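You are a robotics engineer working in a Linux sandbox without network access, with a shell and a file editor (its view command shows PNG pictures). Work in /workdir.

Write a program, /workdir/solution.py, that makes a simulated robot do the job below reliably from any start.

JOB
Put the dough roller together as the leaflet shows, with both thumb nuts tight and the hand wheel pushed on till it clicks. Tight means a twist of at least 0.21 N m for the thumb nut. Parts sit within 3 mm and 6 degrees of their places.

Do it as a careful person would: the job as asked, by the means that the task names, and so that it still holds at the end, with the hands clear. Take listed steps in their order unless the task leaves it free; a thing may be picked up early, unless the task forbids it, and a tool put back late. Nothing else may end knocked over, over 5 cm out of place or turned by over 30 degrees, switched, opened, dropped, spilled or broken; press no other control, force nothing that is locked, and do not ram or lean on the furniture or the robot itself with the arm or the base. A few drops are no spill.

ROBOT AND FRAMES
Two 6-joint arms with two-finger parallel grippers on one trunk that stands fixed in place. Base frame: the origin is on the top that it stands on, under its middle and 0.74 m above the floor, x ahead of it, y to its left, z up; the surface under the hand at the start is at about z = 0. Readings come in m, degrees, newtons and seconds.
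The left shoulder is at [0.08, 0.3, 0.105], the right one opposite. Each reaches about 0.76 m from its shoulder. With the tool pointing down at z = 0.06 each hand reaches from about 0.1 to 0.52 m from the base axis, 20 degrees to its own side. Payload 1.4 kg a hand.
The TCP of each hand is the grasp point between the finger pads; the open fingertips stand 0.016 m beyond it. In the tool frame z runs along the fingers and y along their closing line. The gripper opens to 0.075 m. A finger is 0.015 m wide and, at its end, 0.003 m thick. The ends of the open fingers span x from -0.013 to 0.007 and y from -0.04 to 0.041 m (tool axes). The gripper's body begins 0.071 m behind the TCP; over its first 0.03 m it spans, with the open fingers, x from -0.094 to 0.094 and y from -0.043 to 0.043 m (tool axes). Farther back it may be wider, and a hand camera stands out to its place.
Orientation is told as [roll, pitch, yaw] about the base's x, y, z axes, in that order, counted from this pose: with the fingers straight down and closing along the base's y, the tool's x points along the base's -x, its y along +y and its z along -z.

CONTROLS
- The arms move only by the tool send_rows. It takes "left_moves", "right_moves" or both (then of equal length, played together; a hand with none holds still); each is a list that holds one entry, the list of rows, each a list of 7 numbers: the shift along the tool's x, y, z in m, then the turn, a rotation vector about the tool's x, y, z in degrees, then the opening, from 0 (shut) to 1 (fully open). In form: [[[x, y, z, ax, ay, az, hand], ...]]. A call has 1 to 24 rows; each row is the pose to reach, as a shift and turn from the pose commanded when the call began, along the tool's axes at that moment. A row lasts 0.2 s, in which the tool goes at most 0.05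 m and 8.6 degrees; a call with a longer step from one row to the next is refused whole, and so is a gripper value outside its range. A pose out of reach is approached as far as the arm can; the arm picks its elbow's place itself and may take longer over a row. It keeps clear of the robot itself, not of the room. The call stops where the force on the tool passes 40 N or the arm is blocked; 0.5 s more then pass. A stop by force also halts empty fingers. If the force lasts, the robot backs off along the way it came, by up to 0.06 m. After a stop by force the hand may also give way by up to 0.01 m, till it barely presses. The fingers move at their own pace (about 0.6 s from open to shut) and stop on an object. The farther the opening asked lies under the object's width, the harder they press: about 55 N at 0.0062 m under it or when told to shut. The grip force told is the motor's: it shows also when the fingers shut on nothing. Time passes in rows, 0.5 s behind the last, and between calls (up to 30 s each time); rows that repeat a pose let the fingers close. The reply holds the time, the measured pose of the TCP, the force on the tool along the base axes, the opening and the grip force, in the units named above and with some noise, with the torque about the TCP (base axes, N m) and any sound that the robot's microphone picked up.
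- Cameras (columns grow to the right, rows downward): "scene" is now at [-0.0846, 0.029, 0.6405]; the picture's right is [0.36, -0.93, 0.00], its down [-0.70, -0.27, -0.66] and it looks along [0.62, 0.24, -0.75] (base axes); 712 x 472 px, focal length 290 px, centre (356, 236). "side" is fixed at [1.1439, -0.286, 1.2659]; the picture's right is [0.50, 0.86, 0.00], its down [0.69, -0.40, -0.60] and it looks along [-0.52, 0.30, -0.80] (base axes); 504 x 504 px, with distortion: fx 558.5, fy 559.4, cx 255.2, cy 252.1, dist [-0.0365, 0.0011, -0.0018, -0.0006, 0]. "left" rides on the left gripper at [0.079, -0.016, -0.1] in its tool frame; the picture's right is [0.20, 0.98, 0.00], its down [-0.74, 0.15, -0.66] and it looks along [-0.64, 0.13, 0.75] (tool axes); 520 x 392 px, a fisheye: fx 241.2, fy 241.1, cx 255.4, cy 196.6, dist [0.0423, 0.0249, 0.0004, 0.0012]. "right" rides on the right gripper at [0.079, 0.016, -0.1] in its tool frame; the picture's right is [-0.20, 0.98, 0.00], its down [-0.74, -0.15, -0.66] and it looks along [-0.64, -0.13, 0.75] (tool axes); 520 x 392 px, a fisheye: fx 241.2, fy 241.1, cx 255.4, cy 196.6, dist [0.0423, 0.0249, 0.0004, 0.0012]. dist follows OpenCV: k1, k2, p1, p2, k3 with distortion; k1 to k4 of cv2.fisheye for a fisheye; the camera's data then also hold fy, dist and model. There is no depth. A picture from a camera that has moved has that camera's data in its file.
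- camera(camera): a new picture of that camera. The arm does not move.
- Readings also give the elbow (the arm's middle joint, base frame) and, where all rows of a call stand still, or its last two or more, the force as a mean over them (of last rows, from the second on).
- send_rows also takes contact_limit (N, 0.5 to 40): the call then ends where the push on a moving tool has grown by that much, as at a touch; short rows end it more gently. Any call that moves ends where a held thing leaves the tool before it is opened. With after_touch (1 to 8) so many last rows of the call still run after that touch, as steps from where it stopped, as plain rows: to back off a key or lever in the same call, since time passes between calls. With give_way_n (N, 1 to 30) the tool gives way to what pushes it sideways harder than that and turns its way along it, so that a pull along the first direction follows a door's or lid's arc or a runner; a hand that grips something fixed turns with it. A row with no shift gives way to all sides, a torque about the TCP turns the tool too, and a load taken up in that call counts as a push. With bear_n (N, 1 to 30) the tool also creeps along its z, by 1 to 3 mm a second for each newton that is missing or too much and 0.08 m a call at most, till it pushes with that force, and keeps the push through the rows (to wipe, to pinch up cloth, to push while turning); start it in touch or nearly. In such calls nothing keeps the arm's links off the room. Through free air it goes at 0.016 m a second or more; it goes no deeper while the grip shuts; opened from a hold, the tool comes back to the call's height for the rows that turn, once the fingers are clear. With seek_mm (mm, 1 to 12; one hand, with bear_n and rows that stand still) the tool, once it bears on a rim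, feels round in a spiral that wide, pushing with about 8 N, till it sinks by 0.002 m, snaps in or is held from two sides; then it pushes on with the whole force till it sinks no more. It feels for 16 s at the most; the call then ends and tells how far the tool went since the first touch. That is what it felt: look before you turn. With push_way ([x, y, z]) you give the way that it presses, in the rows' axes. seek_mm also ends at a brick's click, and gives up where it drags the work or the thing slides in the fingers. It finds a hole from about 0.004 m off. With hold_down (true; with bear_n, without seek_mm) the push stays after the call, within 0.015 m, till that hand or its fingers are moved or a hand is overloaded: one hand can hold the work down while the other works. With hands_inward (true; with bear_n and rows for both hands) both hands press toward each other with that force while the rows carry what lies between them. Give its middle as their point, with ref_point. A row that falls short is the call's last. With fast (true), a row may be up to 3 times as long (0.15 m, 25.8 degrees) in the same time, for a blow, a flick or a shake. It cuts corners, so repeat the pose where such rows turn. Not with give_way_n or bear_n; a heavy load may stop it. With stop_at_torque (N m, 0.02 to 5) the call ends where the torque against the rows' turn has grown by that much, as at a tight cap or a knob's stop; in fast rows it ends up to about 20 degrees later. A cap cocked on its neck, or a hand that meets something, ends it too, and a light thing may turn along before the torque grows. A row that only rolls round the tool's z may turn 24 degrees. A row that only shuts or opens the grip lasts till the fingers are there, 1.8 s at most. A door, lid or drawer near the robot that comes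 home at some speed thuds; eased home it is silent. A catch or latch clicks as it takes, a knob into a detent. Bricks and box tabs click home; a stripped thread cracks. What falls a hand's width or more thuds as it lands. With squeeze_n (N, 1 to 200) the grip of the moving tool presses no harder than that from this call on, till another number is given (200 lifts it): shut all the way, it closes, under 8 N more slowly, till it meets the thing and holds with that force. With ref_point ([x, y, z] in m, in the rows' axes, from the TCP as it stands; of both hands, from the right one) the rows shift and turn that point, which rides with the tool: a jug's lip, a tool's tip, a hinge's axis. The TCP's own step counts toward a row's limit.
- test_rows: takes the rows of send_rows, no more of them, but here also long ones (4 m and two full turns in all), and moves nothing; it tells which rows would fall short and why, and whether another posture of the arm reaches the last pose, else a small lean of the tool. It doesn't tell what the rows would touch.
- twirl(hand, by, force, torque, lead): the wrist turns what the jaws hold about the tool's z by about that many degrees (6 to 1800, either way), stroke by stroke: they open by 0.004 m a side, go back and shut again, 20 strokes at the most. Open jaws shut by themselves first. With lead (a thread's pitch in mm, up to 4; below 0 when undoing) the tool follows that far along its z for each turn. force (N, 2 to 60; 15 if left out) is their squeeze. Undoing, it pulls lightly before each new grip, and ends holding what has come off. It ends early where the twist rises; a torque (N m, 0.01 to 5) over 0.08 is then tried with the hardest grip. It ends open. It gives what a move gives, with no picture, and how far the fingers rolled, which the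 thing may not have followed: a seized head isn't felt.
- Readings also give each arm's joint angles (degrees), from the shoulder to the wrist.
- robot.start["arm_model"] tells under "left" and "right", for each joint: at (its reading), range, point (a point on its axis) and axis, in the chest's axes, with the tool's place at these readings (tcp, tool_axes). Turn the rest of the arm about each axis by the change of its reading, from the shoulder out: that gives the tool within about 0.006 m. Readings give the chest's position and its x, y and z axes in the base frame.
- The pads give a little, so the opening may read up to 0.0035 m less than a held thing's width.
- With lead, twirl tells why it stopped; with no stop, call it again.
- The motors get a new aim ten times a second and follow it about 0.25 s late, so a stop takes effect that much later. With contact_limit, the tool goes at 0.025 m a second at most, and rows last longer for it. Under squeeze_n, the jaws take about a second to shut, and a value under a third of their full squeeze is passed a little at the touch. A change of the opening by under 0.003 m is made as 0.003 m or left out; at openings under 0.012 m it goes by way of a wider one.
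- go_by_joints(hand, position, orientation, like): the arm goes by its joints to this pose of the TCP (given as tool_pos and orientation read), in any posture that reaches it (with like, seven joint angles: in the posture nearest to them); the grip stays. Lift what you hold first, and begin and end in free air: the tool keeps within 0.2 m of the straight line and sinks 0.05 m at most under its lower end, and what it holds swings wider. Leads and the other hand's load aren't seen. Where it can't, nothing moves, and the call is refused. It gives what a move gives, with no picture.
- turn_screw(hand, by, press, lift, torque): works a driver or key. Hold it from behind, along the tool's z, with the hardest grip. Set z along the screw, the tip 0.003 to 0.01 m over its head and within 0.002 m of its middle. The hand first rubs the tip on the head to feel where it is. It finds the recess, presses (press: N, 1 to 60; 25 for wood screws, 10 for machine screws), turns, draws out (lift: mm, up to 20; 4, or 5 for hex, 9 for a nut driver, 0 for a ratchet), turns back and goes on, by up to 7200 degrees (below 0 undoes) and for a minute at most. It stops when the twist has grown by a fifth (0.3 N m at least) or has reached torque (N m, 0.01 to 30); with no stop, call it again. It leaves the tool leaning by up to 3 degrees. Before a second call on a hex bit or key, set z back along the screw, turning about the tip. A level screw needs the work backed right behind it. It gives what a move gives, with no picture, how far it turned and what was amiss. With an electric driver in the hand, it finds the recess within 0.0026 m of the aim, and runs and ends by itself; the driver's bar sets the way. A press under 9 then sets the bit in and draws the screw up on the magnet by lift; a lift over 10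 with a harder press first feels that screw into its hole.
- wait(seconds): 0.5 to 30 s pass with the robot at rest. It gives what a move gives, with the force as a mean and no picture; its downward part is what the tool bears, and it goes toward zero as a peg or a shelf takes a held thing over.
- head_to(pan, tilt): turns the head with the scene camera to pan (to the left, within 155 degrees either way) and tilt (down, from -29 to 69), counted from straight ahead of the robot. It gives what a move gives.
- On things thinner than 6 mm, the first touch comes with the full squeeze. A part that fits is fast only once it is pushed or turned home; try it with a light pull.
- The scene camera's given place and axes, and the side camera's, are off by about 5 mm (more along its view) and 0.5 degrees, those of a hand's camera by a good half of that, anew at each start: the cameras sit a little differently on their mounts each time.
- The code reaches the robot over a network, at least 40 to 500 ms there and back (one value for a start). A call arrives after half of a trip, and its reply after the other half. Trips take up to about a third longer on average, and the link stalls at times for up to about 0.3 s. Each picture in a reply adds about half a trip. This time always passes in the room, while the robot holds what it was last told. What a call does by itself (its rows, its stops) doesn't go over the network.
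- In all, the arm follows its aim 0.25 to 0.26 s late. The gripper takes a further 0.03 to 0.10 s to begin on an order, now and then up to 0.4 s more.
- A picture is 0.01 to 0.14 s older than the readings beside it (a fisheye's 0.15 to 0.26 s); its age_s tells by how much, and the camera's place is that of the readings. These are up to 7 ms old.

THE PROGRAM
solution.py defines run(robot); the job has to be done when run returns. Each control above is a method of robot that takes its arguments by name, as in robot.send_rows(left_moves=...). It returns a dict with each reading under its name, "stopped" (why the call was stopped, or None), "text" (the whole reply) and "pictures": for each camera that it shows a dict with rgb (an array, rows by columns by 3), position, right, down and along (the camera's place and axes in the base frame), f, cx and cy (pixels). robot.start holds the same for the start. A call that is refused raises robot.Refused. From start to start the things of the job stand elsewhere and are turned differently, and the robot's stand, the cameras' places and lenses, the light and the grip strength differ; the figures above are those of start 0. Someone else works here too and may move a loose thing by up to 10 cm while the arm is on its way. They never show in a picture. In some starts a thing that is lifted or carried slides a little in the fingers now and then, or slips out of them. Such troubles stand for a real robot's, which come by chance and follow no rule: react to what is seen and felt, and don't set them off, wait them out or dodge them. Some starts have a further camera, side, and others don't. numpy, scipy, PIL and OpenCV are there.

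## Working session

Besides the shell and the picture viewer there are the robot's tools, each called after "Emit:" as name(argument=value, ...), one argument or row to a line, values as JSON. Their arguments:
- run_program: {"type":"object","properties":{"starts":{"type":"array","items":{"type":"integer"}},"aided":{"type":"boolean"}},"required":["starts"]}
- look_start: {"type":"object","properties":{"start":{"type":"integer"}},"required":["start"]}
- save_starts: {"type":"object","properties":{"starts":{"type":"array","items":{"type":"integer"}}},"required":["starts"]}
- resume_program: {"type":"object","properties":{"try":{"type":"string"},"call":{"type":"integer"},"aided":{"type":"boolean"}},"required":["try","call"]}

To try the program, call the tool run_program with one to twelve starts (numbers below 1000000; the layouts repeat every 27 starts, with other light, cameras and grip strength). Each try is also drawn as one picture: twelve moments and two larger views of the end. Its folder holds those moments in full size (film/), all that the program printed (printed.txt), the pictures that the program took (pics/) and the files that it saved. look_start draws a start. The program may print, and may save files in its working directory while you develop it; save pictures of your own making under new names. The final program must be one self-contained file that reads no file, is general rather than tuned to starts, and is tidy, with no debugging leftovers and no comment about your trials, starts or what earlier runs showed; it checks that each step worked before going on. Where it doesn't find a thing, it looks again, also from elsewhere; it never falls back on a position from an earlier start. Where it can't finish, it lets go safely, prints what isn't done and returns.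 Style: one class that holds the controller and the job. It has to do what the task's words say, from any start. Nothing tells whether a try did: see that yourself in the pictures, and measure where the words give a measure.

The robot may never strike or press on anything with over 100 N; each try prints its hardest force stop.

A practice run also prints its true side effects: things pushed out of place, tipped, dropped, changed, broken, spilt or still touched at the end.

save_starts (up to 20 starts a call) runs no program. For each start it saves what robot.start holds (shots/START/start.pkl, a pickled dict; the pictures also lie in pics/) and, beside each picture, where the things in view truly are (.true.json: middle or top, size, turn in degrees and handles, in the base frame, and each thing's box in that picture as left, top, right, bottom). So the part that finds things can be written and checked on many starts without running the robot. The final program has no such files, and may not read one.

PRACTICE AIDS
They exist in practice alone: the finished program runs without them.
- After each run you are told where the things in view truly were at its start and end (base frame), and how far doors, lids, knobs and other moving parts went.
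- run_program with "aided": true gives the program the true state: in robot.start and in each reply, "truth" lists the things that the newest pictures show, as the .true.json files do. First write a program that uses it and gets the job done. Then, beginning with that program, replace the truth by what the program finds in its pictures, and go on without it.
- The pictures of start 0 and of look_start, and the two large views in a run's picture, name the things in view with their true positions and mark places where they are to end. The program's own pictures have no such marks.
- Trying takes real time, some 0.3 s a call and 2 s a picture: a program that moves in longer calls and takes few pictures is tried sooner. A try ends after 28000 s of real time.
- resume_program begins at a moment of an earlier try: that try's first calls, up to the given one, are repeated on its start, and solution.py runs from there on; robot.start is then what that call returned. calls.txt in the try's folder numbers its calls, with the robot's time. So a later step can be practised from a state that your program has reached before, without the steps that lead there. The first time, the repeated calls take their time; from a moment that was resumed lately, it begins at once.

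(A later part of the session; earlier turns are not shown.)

View /workdir/tmp/m.jpg

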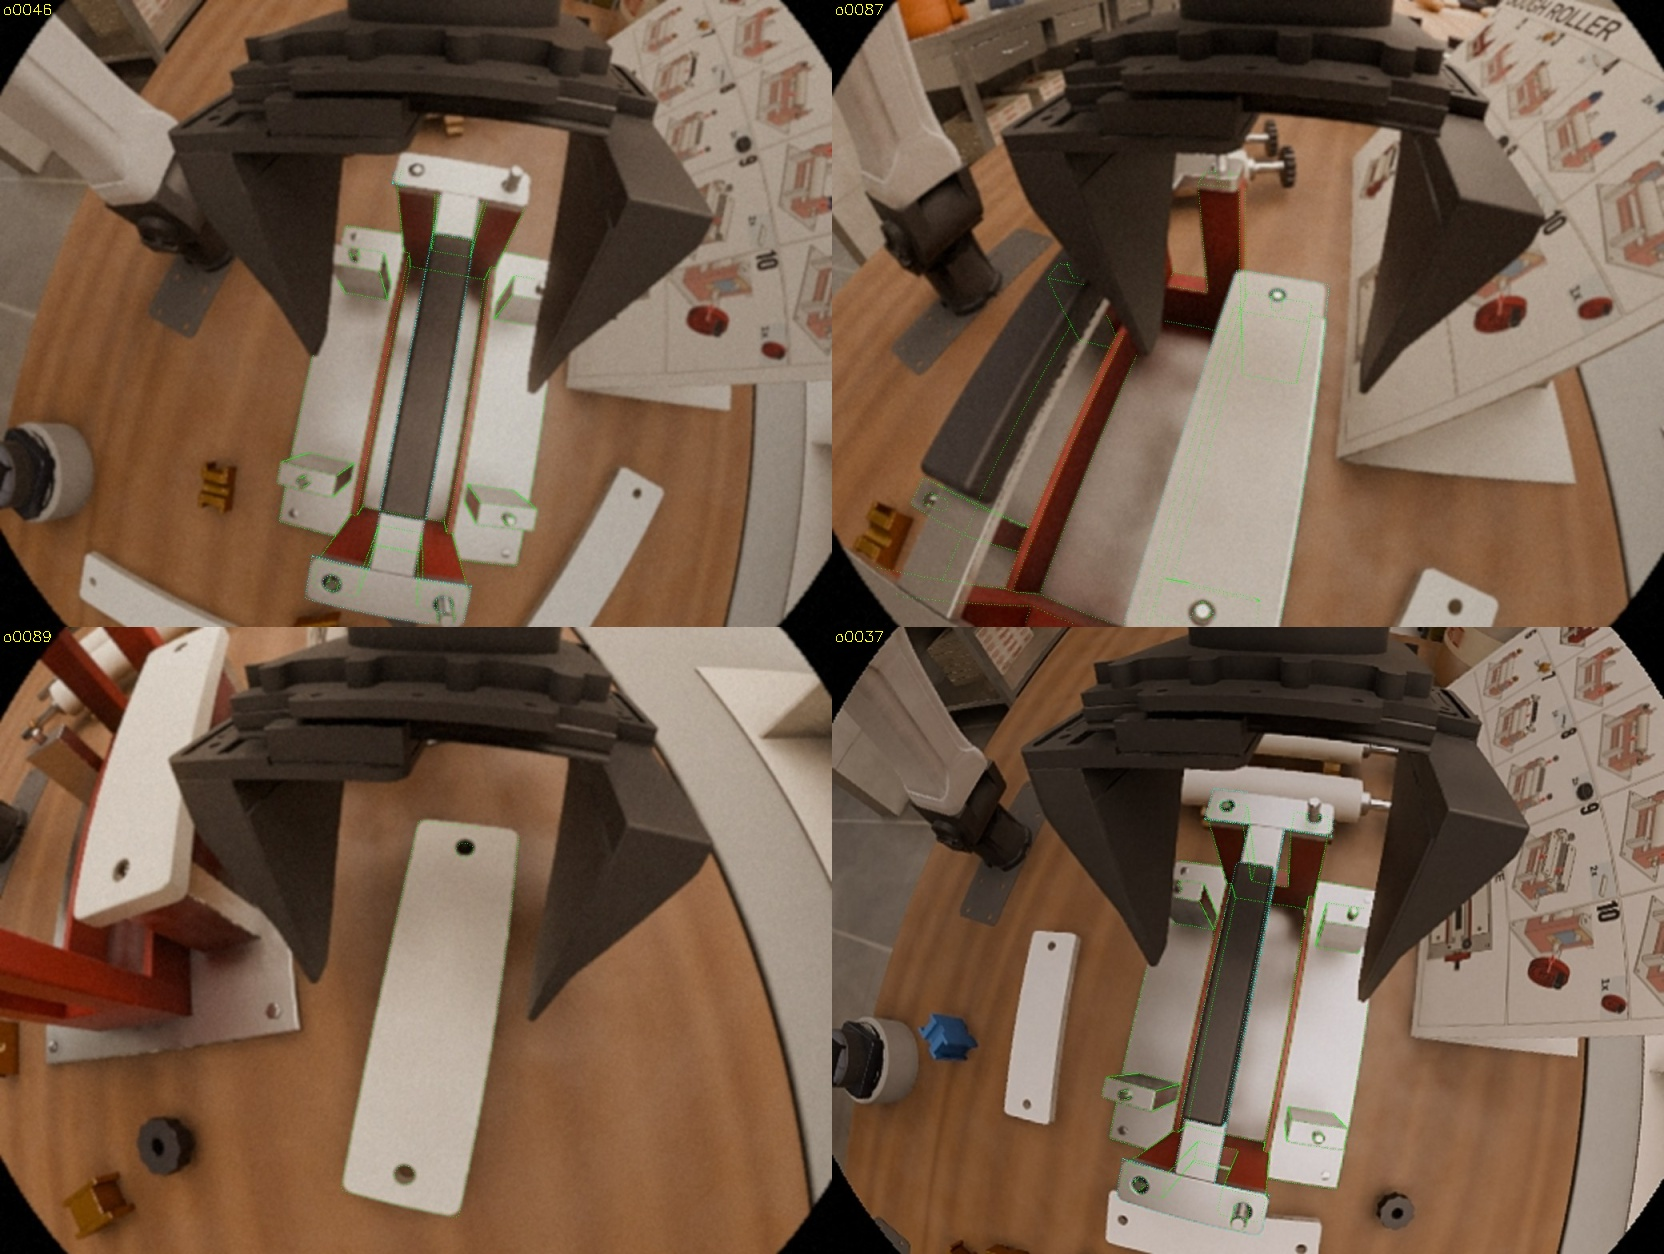

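```bash
cd /workdir && wc -l src/* dev/*.py
```

```text
   135 src/a_geom.py
   134 src/b_shape.py
    76 src/c_models.py
   271 src/d_vision.py
    97 src/e_hand.py
   278 src/f_control.py
   157 src/g_job.py
   247 src/h_work.py
    44 dev/arm0.py
    34 dev/ba.py
    76 dev/base.py
    16 dev/build.py
    15 dev/crop.py
     9 dev/crop2.py
    23 dev/e1.py
     8 dev/e2.py
    28 dev/e3.py
    24 dev/e4.py
    24 dev/fake.py
   188 dev/harness.py
     5 dev/jd.py
    27 dev/lib.py
    27 dev/mframe.py
    12 dev/mont.py
    62 dev/mparts.py
    27 dev/mscene.py
    12 dev/top.py
   203 dev/vis.py
  2259 total
```

```bash
cd /workdir && cat src/a_geom.py src/b_shape.py src/c_models.py
```

```text
"""Puts the dough roller together as its leaflet shows.

Every part is found by fitting its edge model to a picture. The hand's camera sees the held
part and the frame together, so a part is lined up by sight and then let down by feel.
Lengths are in metres and angles in radians, except in the models, which are in millimetres.
"""
from itertools import product
from types import SimpleNamespace as Record

import cv2
import numpy as np
from scipy.spatial.transform import Rotation

rad, norm = np.radians, np.linalg.norm
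X, Y, Z = AXES = np.eye(3)
DOWN = np.diag([-1.0, 1.0, -1.0])


# ---------------------------------------------------------------- poses

def unit(v):
    return v / (norm(v, axis=-1, keepdims=True) + 1e-12)


def rot(vector):
    return Rotation.from_rotvec(np.array(vector, float)).as_matrix()


def rotvec(R):
    return Rotation.from_matrix(np.array(R, float)).as_rotvec()


def pose(R=AXES, p=(0, 0, 0)):
    T = np.zeros(np.broadcast_shapes(np.shape(R)[:-2], np.shape(p)[:-1]) + (4, 4))
    T[..., :3, :3], T[..., :3, 3], T[..., 3, 3] = R, p, 1
    return T


def shift(p):
    return pose(AXES, p)


def planar(x, y, yaw, z=0.0):
    return pose(rot(np.multiply.outer(yaw, Z)), np.stack(np.broadcast_arrays(x, y, z), -1))


def inv(T):
    R = np.swapaxes(T[..., :3, :3], -1, -2)
    return pose(R, -(R @ T[..., :3, 3:])[..., 0])


def apply(T, P):
    return np.asarray(P) @ np.swapaxes(T[..., :3, :3], -1, -2) + (T[..., None, :3, 3] if T.ndim > 2 else T[:3, 3])


def twist(d):
    return pose(rot(d[3:]), d[:3])


def gap(A, B):
    """The shift and turn from pose A to pose B, along the outer axes."""
    return np.concatenate([B[..., :3, 3] - A[..., :3, 3],
                           rotvec(B[..., :3, :3] @ np.swapaxes(A[..., :3, :3], -1, -2))], -1)


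def between(A, B, count):
    d = np.outer(np.arange(1, count + 1) / count, gap(A, B))
    return pose(rot(d[:, 3:]) @ A[:3, :3], A[:3, 3] + d[:, :3])


def yaw_of(T):
    return np.arctan2(T[..., 1, 0] - T[..., 0, 1], T[..., 0, 0] + T[..., 1, 1])


def wrap(angle, period=2 * np.pi):
    return (angle + period / 2) % period - period / 2


# ---------------------------------------------------------------- the arm's kinematics
# Joints: heading, shoulder, elbow, wrist pitch, wrist yaw, roll. `side` is 1 on the left, -1 on the right.

UPPER, FORE, CRANK, WRIST = 0.264, np.hypot(0.245, 0.06), np.arctan2(0.06, 0.245), 0.074
SHOULDER = np.array([0.02, 0.105])
TOOL = np.array([0.044, 0.0, 0.1663])
LOW, HIGH = rad([-148, -88, 17, -88, -88, -118]), rad([148, 118, 175, 88, 88, 118])


def arm_base(side):
    return np.array([0.06, 0.3 * side, 0.0])


def forward(side, q):
    """The tool's pose, a point on each joint's axis, and these axes."""
    q = np.asarray(q, float)
    zero = 0 * q[..., 0]
    out = np.stack([np.cos(q[..., 0]), np.sin(q[..., 0]), zero], -1)
    across = np.cross(Z, out)
    pitch = np.cumsum(q[..., 1:4], -1)[..., None]
    points = [arm_base(side) + 0 * out, arm_base(side) + SHOULDER[0] * out + SHOULDER[1] * Z]
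    for length, angle in zip((UPPER, FORE, WRIST), np.moveaxis(pitch, -2, 0) - np.reshape([0, CRANK, 0], (3,) + (1,) * q.ndim)):
        link = np.sin(angle) * out + np.cos(angle) * Z
        points.append(points[-1] + length * link)
    hinge = np.cross(link, across)
    yaw, roll = q[..., 4:5], q[..., 5:6]
    z = np.cos(yaw) * link + np.sin(yaw) * across
    x = np.sin(roll) * np.cross(hinge, z) - np.cos(roll) * hinge
    R = np.stack([x, np.cross(z, x), z], -1)
    return (pose(R, points[-1] + R @ TOOL), np.stack(points + points[-1:], -2),
            np.stack([Z + 0 * out, across, across, across, hinge, z], -2))


def jacobian(side, q, point=None):
    T, points, axes = forward(side, q)
    return np.vstack([np.cross(axes, (T[:3, 3] if point is None else point) - points).T, axes.T])


def inverse(side, T):
    """Joint angles for tool poses; NaN beyond the arm's length."""
    x, z = T[..., :3, 0], T[..., :3, 2]
    w = T[..., :3, 3] - T[..., :3, :3] @ TOOL - arm_base(side)
    heading = np.arctan2(w[..., 1], w[..., 0])
    out = unit(w * [1, 1, 0])
    across = np.cross(Z, out)
    pitch = np.pi - np.arctan2((z * out).sum(-1), -z[..., 2])
    hinge = -np.cos(pitch)[..., None] * out + np.sin(pitch)[..., None] * Z
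    roll = np.arctan2((x * np.cross(hinge, z)).sum(-1), -(x * hinge).sum(-1))
    r = (w * out).sum(-1) - SHOULDER[0] - WRIST * np.sin(pitch)
    h = w[..., 2] - SHOULDER[1] - WRIST * np.cos(pitch)
    cos = (r * r + h * h - UPPER ** 2 - FORE ** 2) / (2 * UPPER * FORE)
    bend = np.arccos(np.where(np.abs(cos) <= 1, cos, np.nan))
    shoulder = np.arctan2(r, h) - np.arctan2(FORE * np.sin(bend), UPPER + FORE * np.cos(bend))
    return np.stack([heading, shoulder, bend + CRANK, wrap(pitch - shoulder - bend - CRANK),
                     np.arcsin(np.clip((z * across).sum(-1), -1, 1)), roll], -1)


# ---------------------------------------------------------------- solids and their edges

PLAIN, WHITE, RED, BLUE, BLACK, BRASS = range(6)


def box(x0, x1, y0, y1, z0, z1, tint=PLAIN, fillet=0.0, weight=1.0):
    a, b = np.array([x0, y0, z0]) / 1e3, np.array([x1, y1, z1]) / 1e3
    return Record(mid=(a + b) / 2, half=np.abs(b - a) / 2, axis=None, tint=tint, fillet=fillet / 1e3,
                  weight=weight, cut=False)


def rod(axis, u, v, radius, low, high, tint=PLAIN, weight=1.0, cut=False):
    """A cylinder along a coordinate axis; u and v are its other two coordinates."""
    return Record(mid=np.insert([u / 1e3, v / 1e3], axis, (low + high) / 2e3),
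                  half=np.insert([radius / 1e3] * 2, axis, abs(high - low) / 2e3),
                  axis=axis, tint=tint, fillet=0.0, weight=weight, cut=cut)


def clearance(solid, P):
    """Signed distance of points from a solid."""
    d = [np.abs(P[..., k] - solid.mid[k]) for k in range(3)]
    if solid.axis is None:
        d = np.array([a - half for a, half in zip(d, solid.half)])
    else:
        k, i, j = solid.axis, (solid.axis + 1) % 3, (solid.axis + 2) % 3
        d = np.array([d[k] - solid.half[k], np.hypot(d[i], d[j]) - solid.half[i]])
    return norm(np.maximum(d, 0), axis=0) + np.minimum(d.max(0), 0)


def distance(shape, P):
    d = np.min([clearance(s, P) for s in shape.solids], 0)
    for s in shape.cuts:
        d = np.maximum(d, -clearance(s, P))
    return d


def edge_samples(solid, step):
    """Rows of place, tangent, the two faces' normals, rounding radius, flank (of a rod) and weight."""
    mid, half, fillet, rows = solid.mid, solid.half, solid.fillet, []

    def spread(length):
        count = max(2, round(length / step))
        return (2 * np.arange(count)[:, None] + 1) / count - 1

    def add(P, tangent, first, second, radius, flank):
        rows.append(np.hstack([np.broadcast_to(a, (len(P), np.shape(a)[-1]))
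                               for a in (P, tangent, first, second, [radius, flank, solid.weight])]))

    for k in range(3) if solid.axis is None else [solid.axis]:
        e, u, v = np.roll(AXES, -k, 0)
        along = mid + spread(2 * half[k]) * (half[k] - fillet) * e
        for a in (-1, 1):
            if solid.axis is None:
                for b in (-1, 1):
                    add(along + (a * u + b * v) * (half - fillet), e, a * u, b * v, fillet, 0)
                continue
            radius = half @ u
            angle = np.pi * spread(max(2 * np.pi * radius, 10 * step))
            out = np.cos(angle) * u + np.sin(angle) * v
            add(mid + a * half * e + radius * out, np.cross(e, out), a * e, -out if solid.cut else out, 0, 0)
            if not solid.cut:
                add(along, e, u, v, radius, a)
    return np.vstack(rows)


def shape_of(parts, step=0.002):
    """A model: its solids, and points on the edges that remain when they are joined."""
    shape = Record(solids=[s for s in parts if not s.cut], cuts=[s for s in parts if s.cut], step=step, outlines={})
    rows = np.vstack([edge_samples(s, step) for s in parts if s.weight])
    first, second, radius, flank = rows[:, 6:9], rows[:, 9:12], rows[:, 12:13], rows[:, 13]
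    corner = rows[:, :3] + radius * (first + second)
    filled = [distance(shape, corner + 1.5e-4 * (a * first + b * second)) < 0 for a, b in product((-1, 1), repeat=2)]
    rows = rows[(flank != 0) | filled[0] & (np.sum(filled, 0) % 2 == 1)]
    shape.P, shape.tangent, shape.first, shape.second = (rows[:, k:k + 3] for k in (0, 3, 6, 9))
    shape.radius, shape.flank, shape.weight = rows[:, 12:].T
    shape.mid = np.array([s.mid for s in shape.solids])
    shape.half = np.array([s.half - 0.4 * s.fillet - 1e-4 for s in shape.solids])
    shape.round = np.array([(np.arange(3) != s.axis) & (s.axis is not None) for s in shape.solids])
    shape.tint = np.array([s.tint for s in shape.solids])
    low, high = (shape.mid - shape.half).min(0), (shape.mid + shape.half).max(0)
    shape.centre, shape.extent = (low + high) / 2, (high - low) / 2
    return shape


def ray_hits(shape, eye, rays):
    """How far along each ray (in its own length) it enters each solid; inf where it misses."""
    start, rays = eye - shape.mid, np.where(np.abs(rays) < 1e-9, 1e-9, rays)
    near, far = -np.inf, np.inf
    for k in range(3):
        middle, width = -start[:, k] / rays[:, k:k + 1], shape.half[:, k] / np.abs(rays[:, k:k + 1])
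        near, far = np.maximum(near, middle - width), np.minimum(far, middle + width)
    rods = shape.round.any(1)
    if rods.any():
        plane, start = shape.round[rods], start[rods]
        a, b = rays ** 2 @ plane.T, rays @ (start * plane).T
        square = b * b - a * ((start ** 2 * plane).sum(1) - (shape.half[rods] * plane).max(1) ** 2)
        root = np.sqrt(np.maximum(square, 0))
        near[:, rods] = np.where(square > 0, np.maximum(near[:, rods], (-b - root) / a), np.inf)
        far[:, rods] = np.minimum(far[:, rods], (root - b) / a)
    return np.where((near < far) & (far > 0), near, np.inf)


def seen_edges(shape, eye):
    """The edge points that the shape itself doesn't hide: index, place, outward direction."""
    sight = shape.P - eye
    faces = (shape.first * sight).sum(1) < 0, (shape.second * sight).sum(1) < 0
    out, ridge = unit(np.cross(shape.tangent, sight)), unit(shape.first + shape.second)
    out *= np.where(shape.flank != 0, shape.flank, np.sign((out * ridge).sum(1) + 1e-12))[:, None]
    rim = (faces[0] != faces[1]) | (shape.flank != 0)
    square = sight - shape.tangent * (sight * shape.tangent).sum(1, keepdims=True)
    near = np.minimum(shape.radius / norm(square, axis=1), 1)[:, None]
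    P = shape.P + shape.radius[:, None] * np.where(rim[:, None], np.sqrt(1 - near ** 2) * out - near * unit(square), ridge)
    index = np.flatnonzero(faces[0] | rim)
    rays = P[index] - eye
    index = index[ray_hits(shape, eye, rays).min(1) > 1 - 6e-4 / norm(rays, axis=1)]
    return index, P[index], out[index]


def outline(shape, eye, count=80):
    """Points where a coloured solid ends, seen from about there: place, outward direction, tint."""
    direction, level = np.round(4 * unit(eye - shape.centre)), round(2 * np.log2(norm(eye - shape.centre)))
    key = (*direction, level)
    if key not in shape.outlines:
        eye = shape.centre + unit(direction + 0.01) * 2 ** (level / 2)
        index, P, out = seen_edges(shape, eye)
        hits = [ray_hits(shape, eye, P + way * 0.002 * out - eye) for way in (-1, 1)]
        inner, outer = (np.where(np.isfinite(h.min(1)), shape.tint[h.argmin(1)], PLAIN) for h in hits)
        share = norm(np.cross(shape.tangent[index], unit(P - eye)), axis=1) * (inner != PLAIN) * (inner != outer)
        share = share / np.sqrt(np.bincount(inner, share)[inner] + 1e-9)
        pick = np.searchsorted(np.cumsum(share), (np.arange(count) + 0.5) / count * share.sum())
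        shape.outlines[key] = np.column_stack([P, out, inner])[pick] if len(P) else np.zeros((count, 7))
    return shape.outlines[key]


# ---------------------------------------------------------------- the things, in millimetres
# Each is modelled as it sits in the roller: x away from the robot, y along the rollers to the gears, z up.

CHEEK, STUD, PLATE_X, PLATE_Y = 116.0, 28.3, 68.0, 80.5
SLOT_FLOOR, POST_TOP, STUD_TOP, PIN_TOP, REST_TOP, REST_PIN_TOP = 47.7, 135.9, 159.2, 145.2, 75.6, 86.9
BRASS_HEIGHT, BLUE_HEIGHT, BRIDGE_PLATE = 20.0, 48.0, 6.0


def frame_solids():
    solids = [box(-104, 104, -140, 140, 0, 4, WHITE)]
    for s in (-1, 1):
        solids += [box(-39.6, 39.6, s * 108.1, s * 123.9, 4, SLOT_FLOOR, RED, 0.9),
                   box(s * 34.6, s * 39.9, -108.1, 108.1, 4, 37.1, RED, 0.5),
                   rod(2, STUD, s * CHEEK, 3.9, POST_TOP, STUD_TOP), rod(2, -STUD, s * CHEEK, 2.8, POST_TOP, PIN_TOP)]
        for r in (-1, 1):
            solids += [box(r * 15.7, r * 39.6, s * 108.1, s * 123.9, SLOT_FLOOR, POST_TOP, RED, 0.9),
                       box(r * 48.4, r * 88.5, s * 72.8, s * 88.4, 4, REST_TOP, PLAIN, 0.6),
                       rod(2, r * PLATE_X, s * PLATE_Y, 3, REST_TOP, REST_PIN_TOP)]
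    return solids


def block_solids(height, tint, grooves):
    return ([box(-14.4, 14.4, -8.8, 8.8, 0, height, tint, 0.3)]
            + [box(-20.4, 20.4, s * 8.8, s * 12.7, 0, height, tint, 0.3) for s in (-1, 1)]
            + [rod(1, 0, z, 6.5, -12.7, 12.7, cut=True) for z in grooves])


def roller_solids(stub):
    return [rod(1, 0, 0, 22.2, -90.1, 90.1, WHITE), rod(1, 0, 0, 13, -98.3, 98.3), rod(1, 0, 0, 5.9, -stub, 133.5),
            rod(1, 0, 0, 25.5, 133.5, 141.7, BLACK, 0.05)]


def bridge_solids():
    solids = [box(-11.2, 11.2, -104, 104, 5, 6, WHITE), box(-10.7, 10.7, -69.5, 69.5, 6, 19.9, BLACK, 0.7)]
    for s in (-1, 1):
        solids += [box(-40.4, 40.4, s * 104, s * 128.3, 5, 6, WHITE), box(-40.4, 40.4, s * 104, s * 128.3, 0, 4.5, weight=0)]
        solids += [rod(2, r * STUD, s * CHEEK, 4.4, 5, 6, cut=True) for r in (-1, 1)]
    return solids


SHAPES = {
    "frame": shape_of(frame_solids()),
    "bearing": shape_of(block_solids(BRASS_HEIGHT, BRASS, [BRASS_HEIGHT]), 0.001),
    "cap": shape_of(block_solids(BRASS_HEIGHT, BRASS, [0]), 0.001),
    "block": shape_of(block_solids(BLUE_HEIGHT, BLUE, [0, BLUE_HEIGHT]), 0.001),
    "drive roller": shape_of(roller_solids(154.5) + [rod(1, 0, 0, 8.5, -136.5, -132.5)]),
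    "upper roller": shape_of(roller_solids(134.5)),
    "bridge": shape_of(bridge_solids(), 0.0015),
    "nut": shape_of([rod(2, 0, 0, 16.1, 0, 11.6, BLACK, 0.4), rod(2, 0, 0, 4.6, 0, 11.6, cut=True)], 0.001),
    "plate": shape_of([box(-27.5, 27.5, -95.7, 95.7, 0, 10, WHITE, 0.3)]
                      + [rod(2, 0, s * PLATE_Y, 4.5, 0, 10, cut=True) for s in (-1, 1)], 0.0015),
    "wheel": shape_of([rod(1, 0, 0, 42, -8, 8, RED), rod(1, 0, 0, 16, -9, 9, RED), rod(1, 0, 0, 7.3, -9, 9, cut=True),
                       rod(1, 0, 33.5, 8, -37, -8, BLACK, 0.3)] + [rod(1, 0, 0, 33.9, s * 7, s * 8, cut=True) for s in (-1, 1)], 0.0015),
    "leaflet": shape_of([box(0, 3, -212, 212, 0, 303, WHITE)], 0.006),
}

# How each thing stands at the start, above its place on the table.
RESTS = {kind: np.eye(4) for kind in SHAPES} | {
    "drive roller": shift(0.033 * Z), "upper roller": shift(0.033 * Z), "wheel": shift(0.0505 * Z),
    "leaflet": pose(rot(rad(30) * Y))}

# The turn about the upright after which a thing looks the same, or within which it is sought.
PERIODS = {"nut": 0.1, "bearing": np.pi, "cap": np.pi, "block": np.pi, "plate": np.pi, "bridge": np.pi,
           "frame": np.pi, "leaflet": np.pi}

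# The left hand's camera in the tool frame, and its fingers' outlines from their inner faces. The right is mirrored.
MOUNT = pose(Rotation.from_matrix([[0.20282, -0.73845, -0.64308], [0.97922, 0.15315, 0.13296],
                                   [0.0003, -0.65669, 0.75416]]).as_matrix(), [0.07905, -0.0161, -0.1001])
FINGERS = np.array([
    [[5.6, 24.3, -68.0], [7.1, 22.7, -49.3], [7.1, 7.1, -12.4], [7.3, 2.5, 12.9],
     [-4.0, 0.3, 15.3], [-19.7, 0.5, -2.1], [-45.7, 2.0, -33.2], [-80.0, 2.0, -68.0]],
    [[6.6, -25.0, -61.5], [6.8, -24.9, -54.4], [6.6, -7.4, -12.3], [7.1, -2.8, 11.7],
     [-3.0, 0.2, 14.4], [-20.8, -0.3, -2.9], [-51.7, -1.9, -46.6], [-80.0, -2.0, -68.0]]]) / 1e3
FULL_OPENING = 0.075
```

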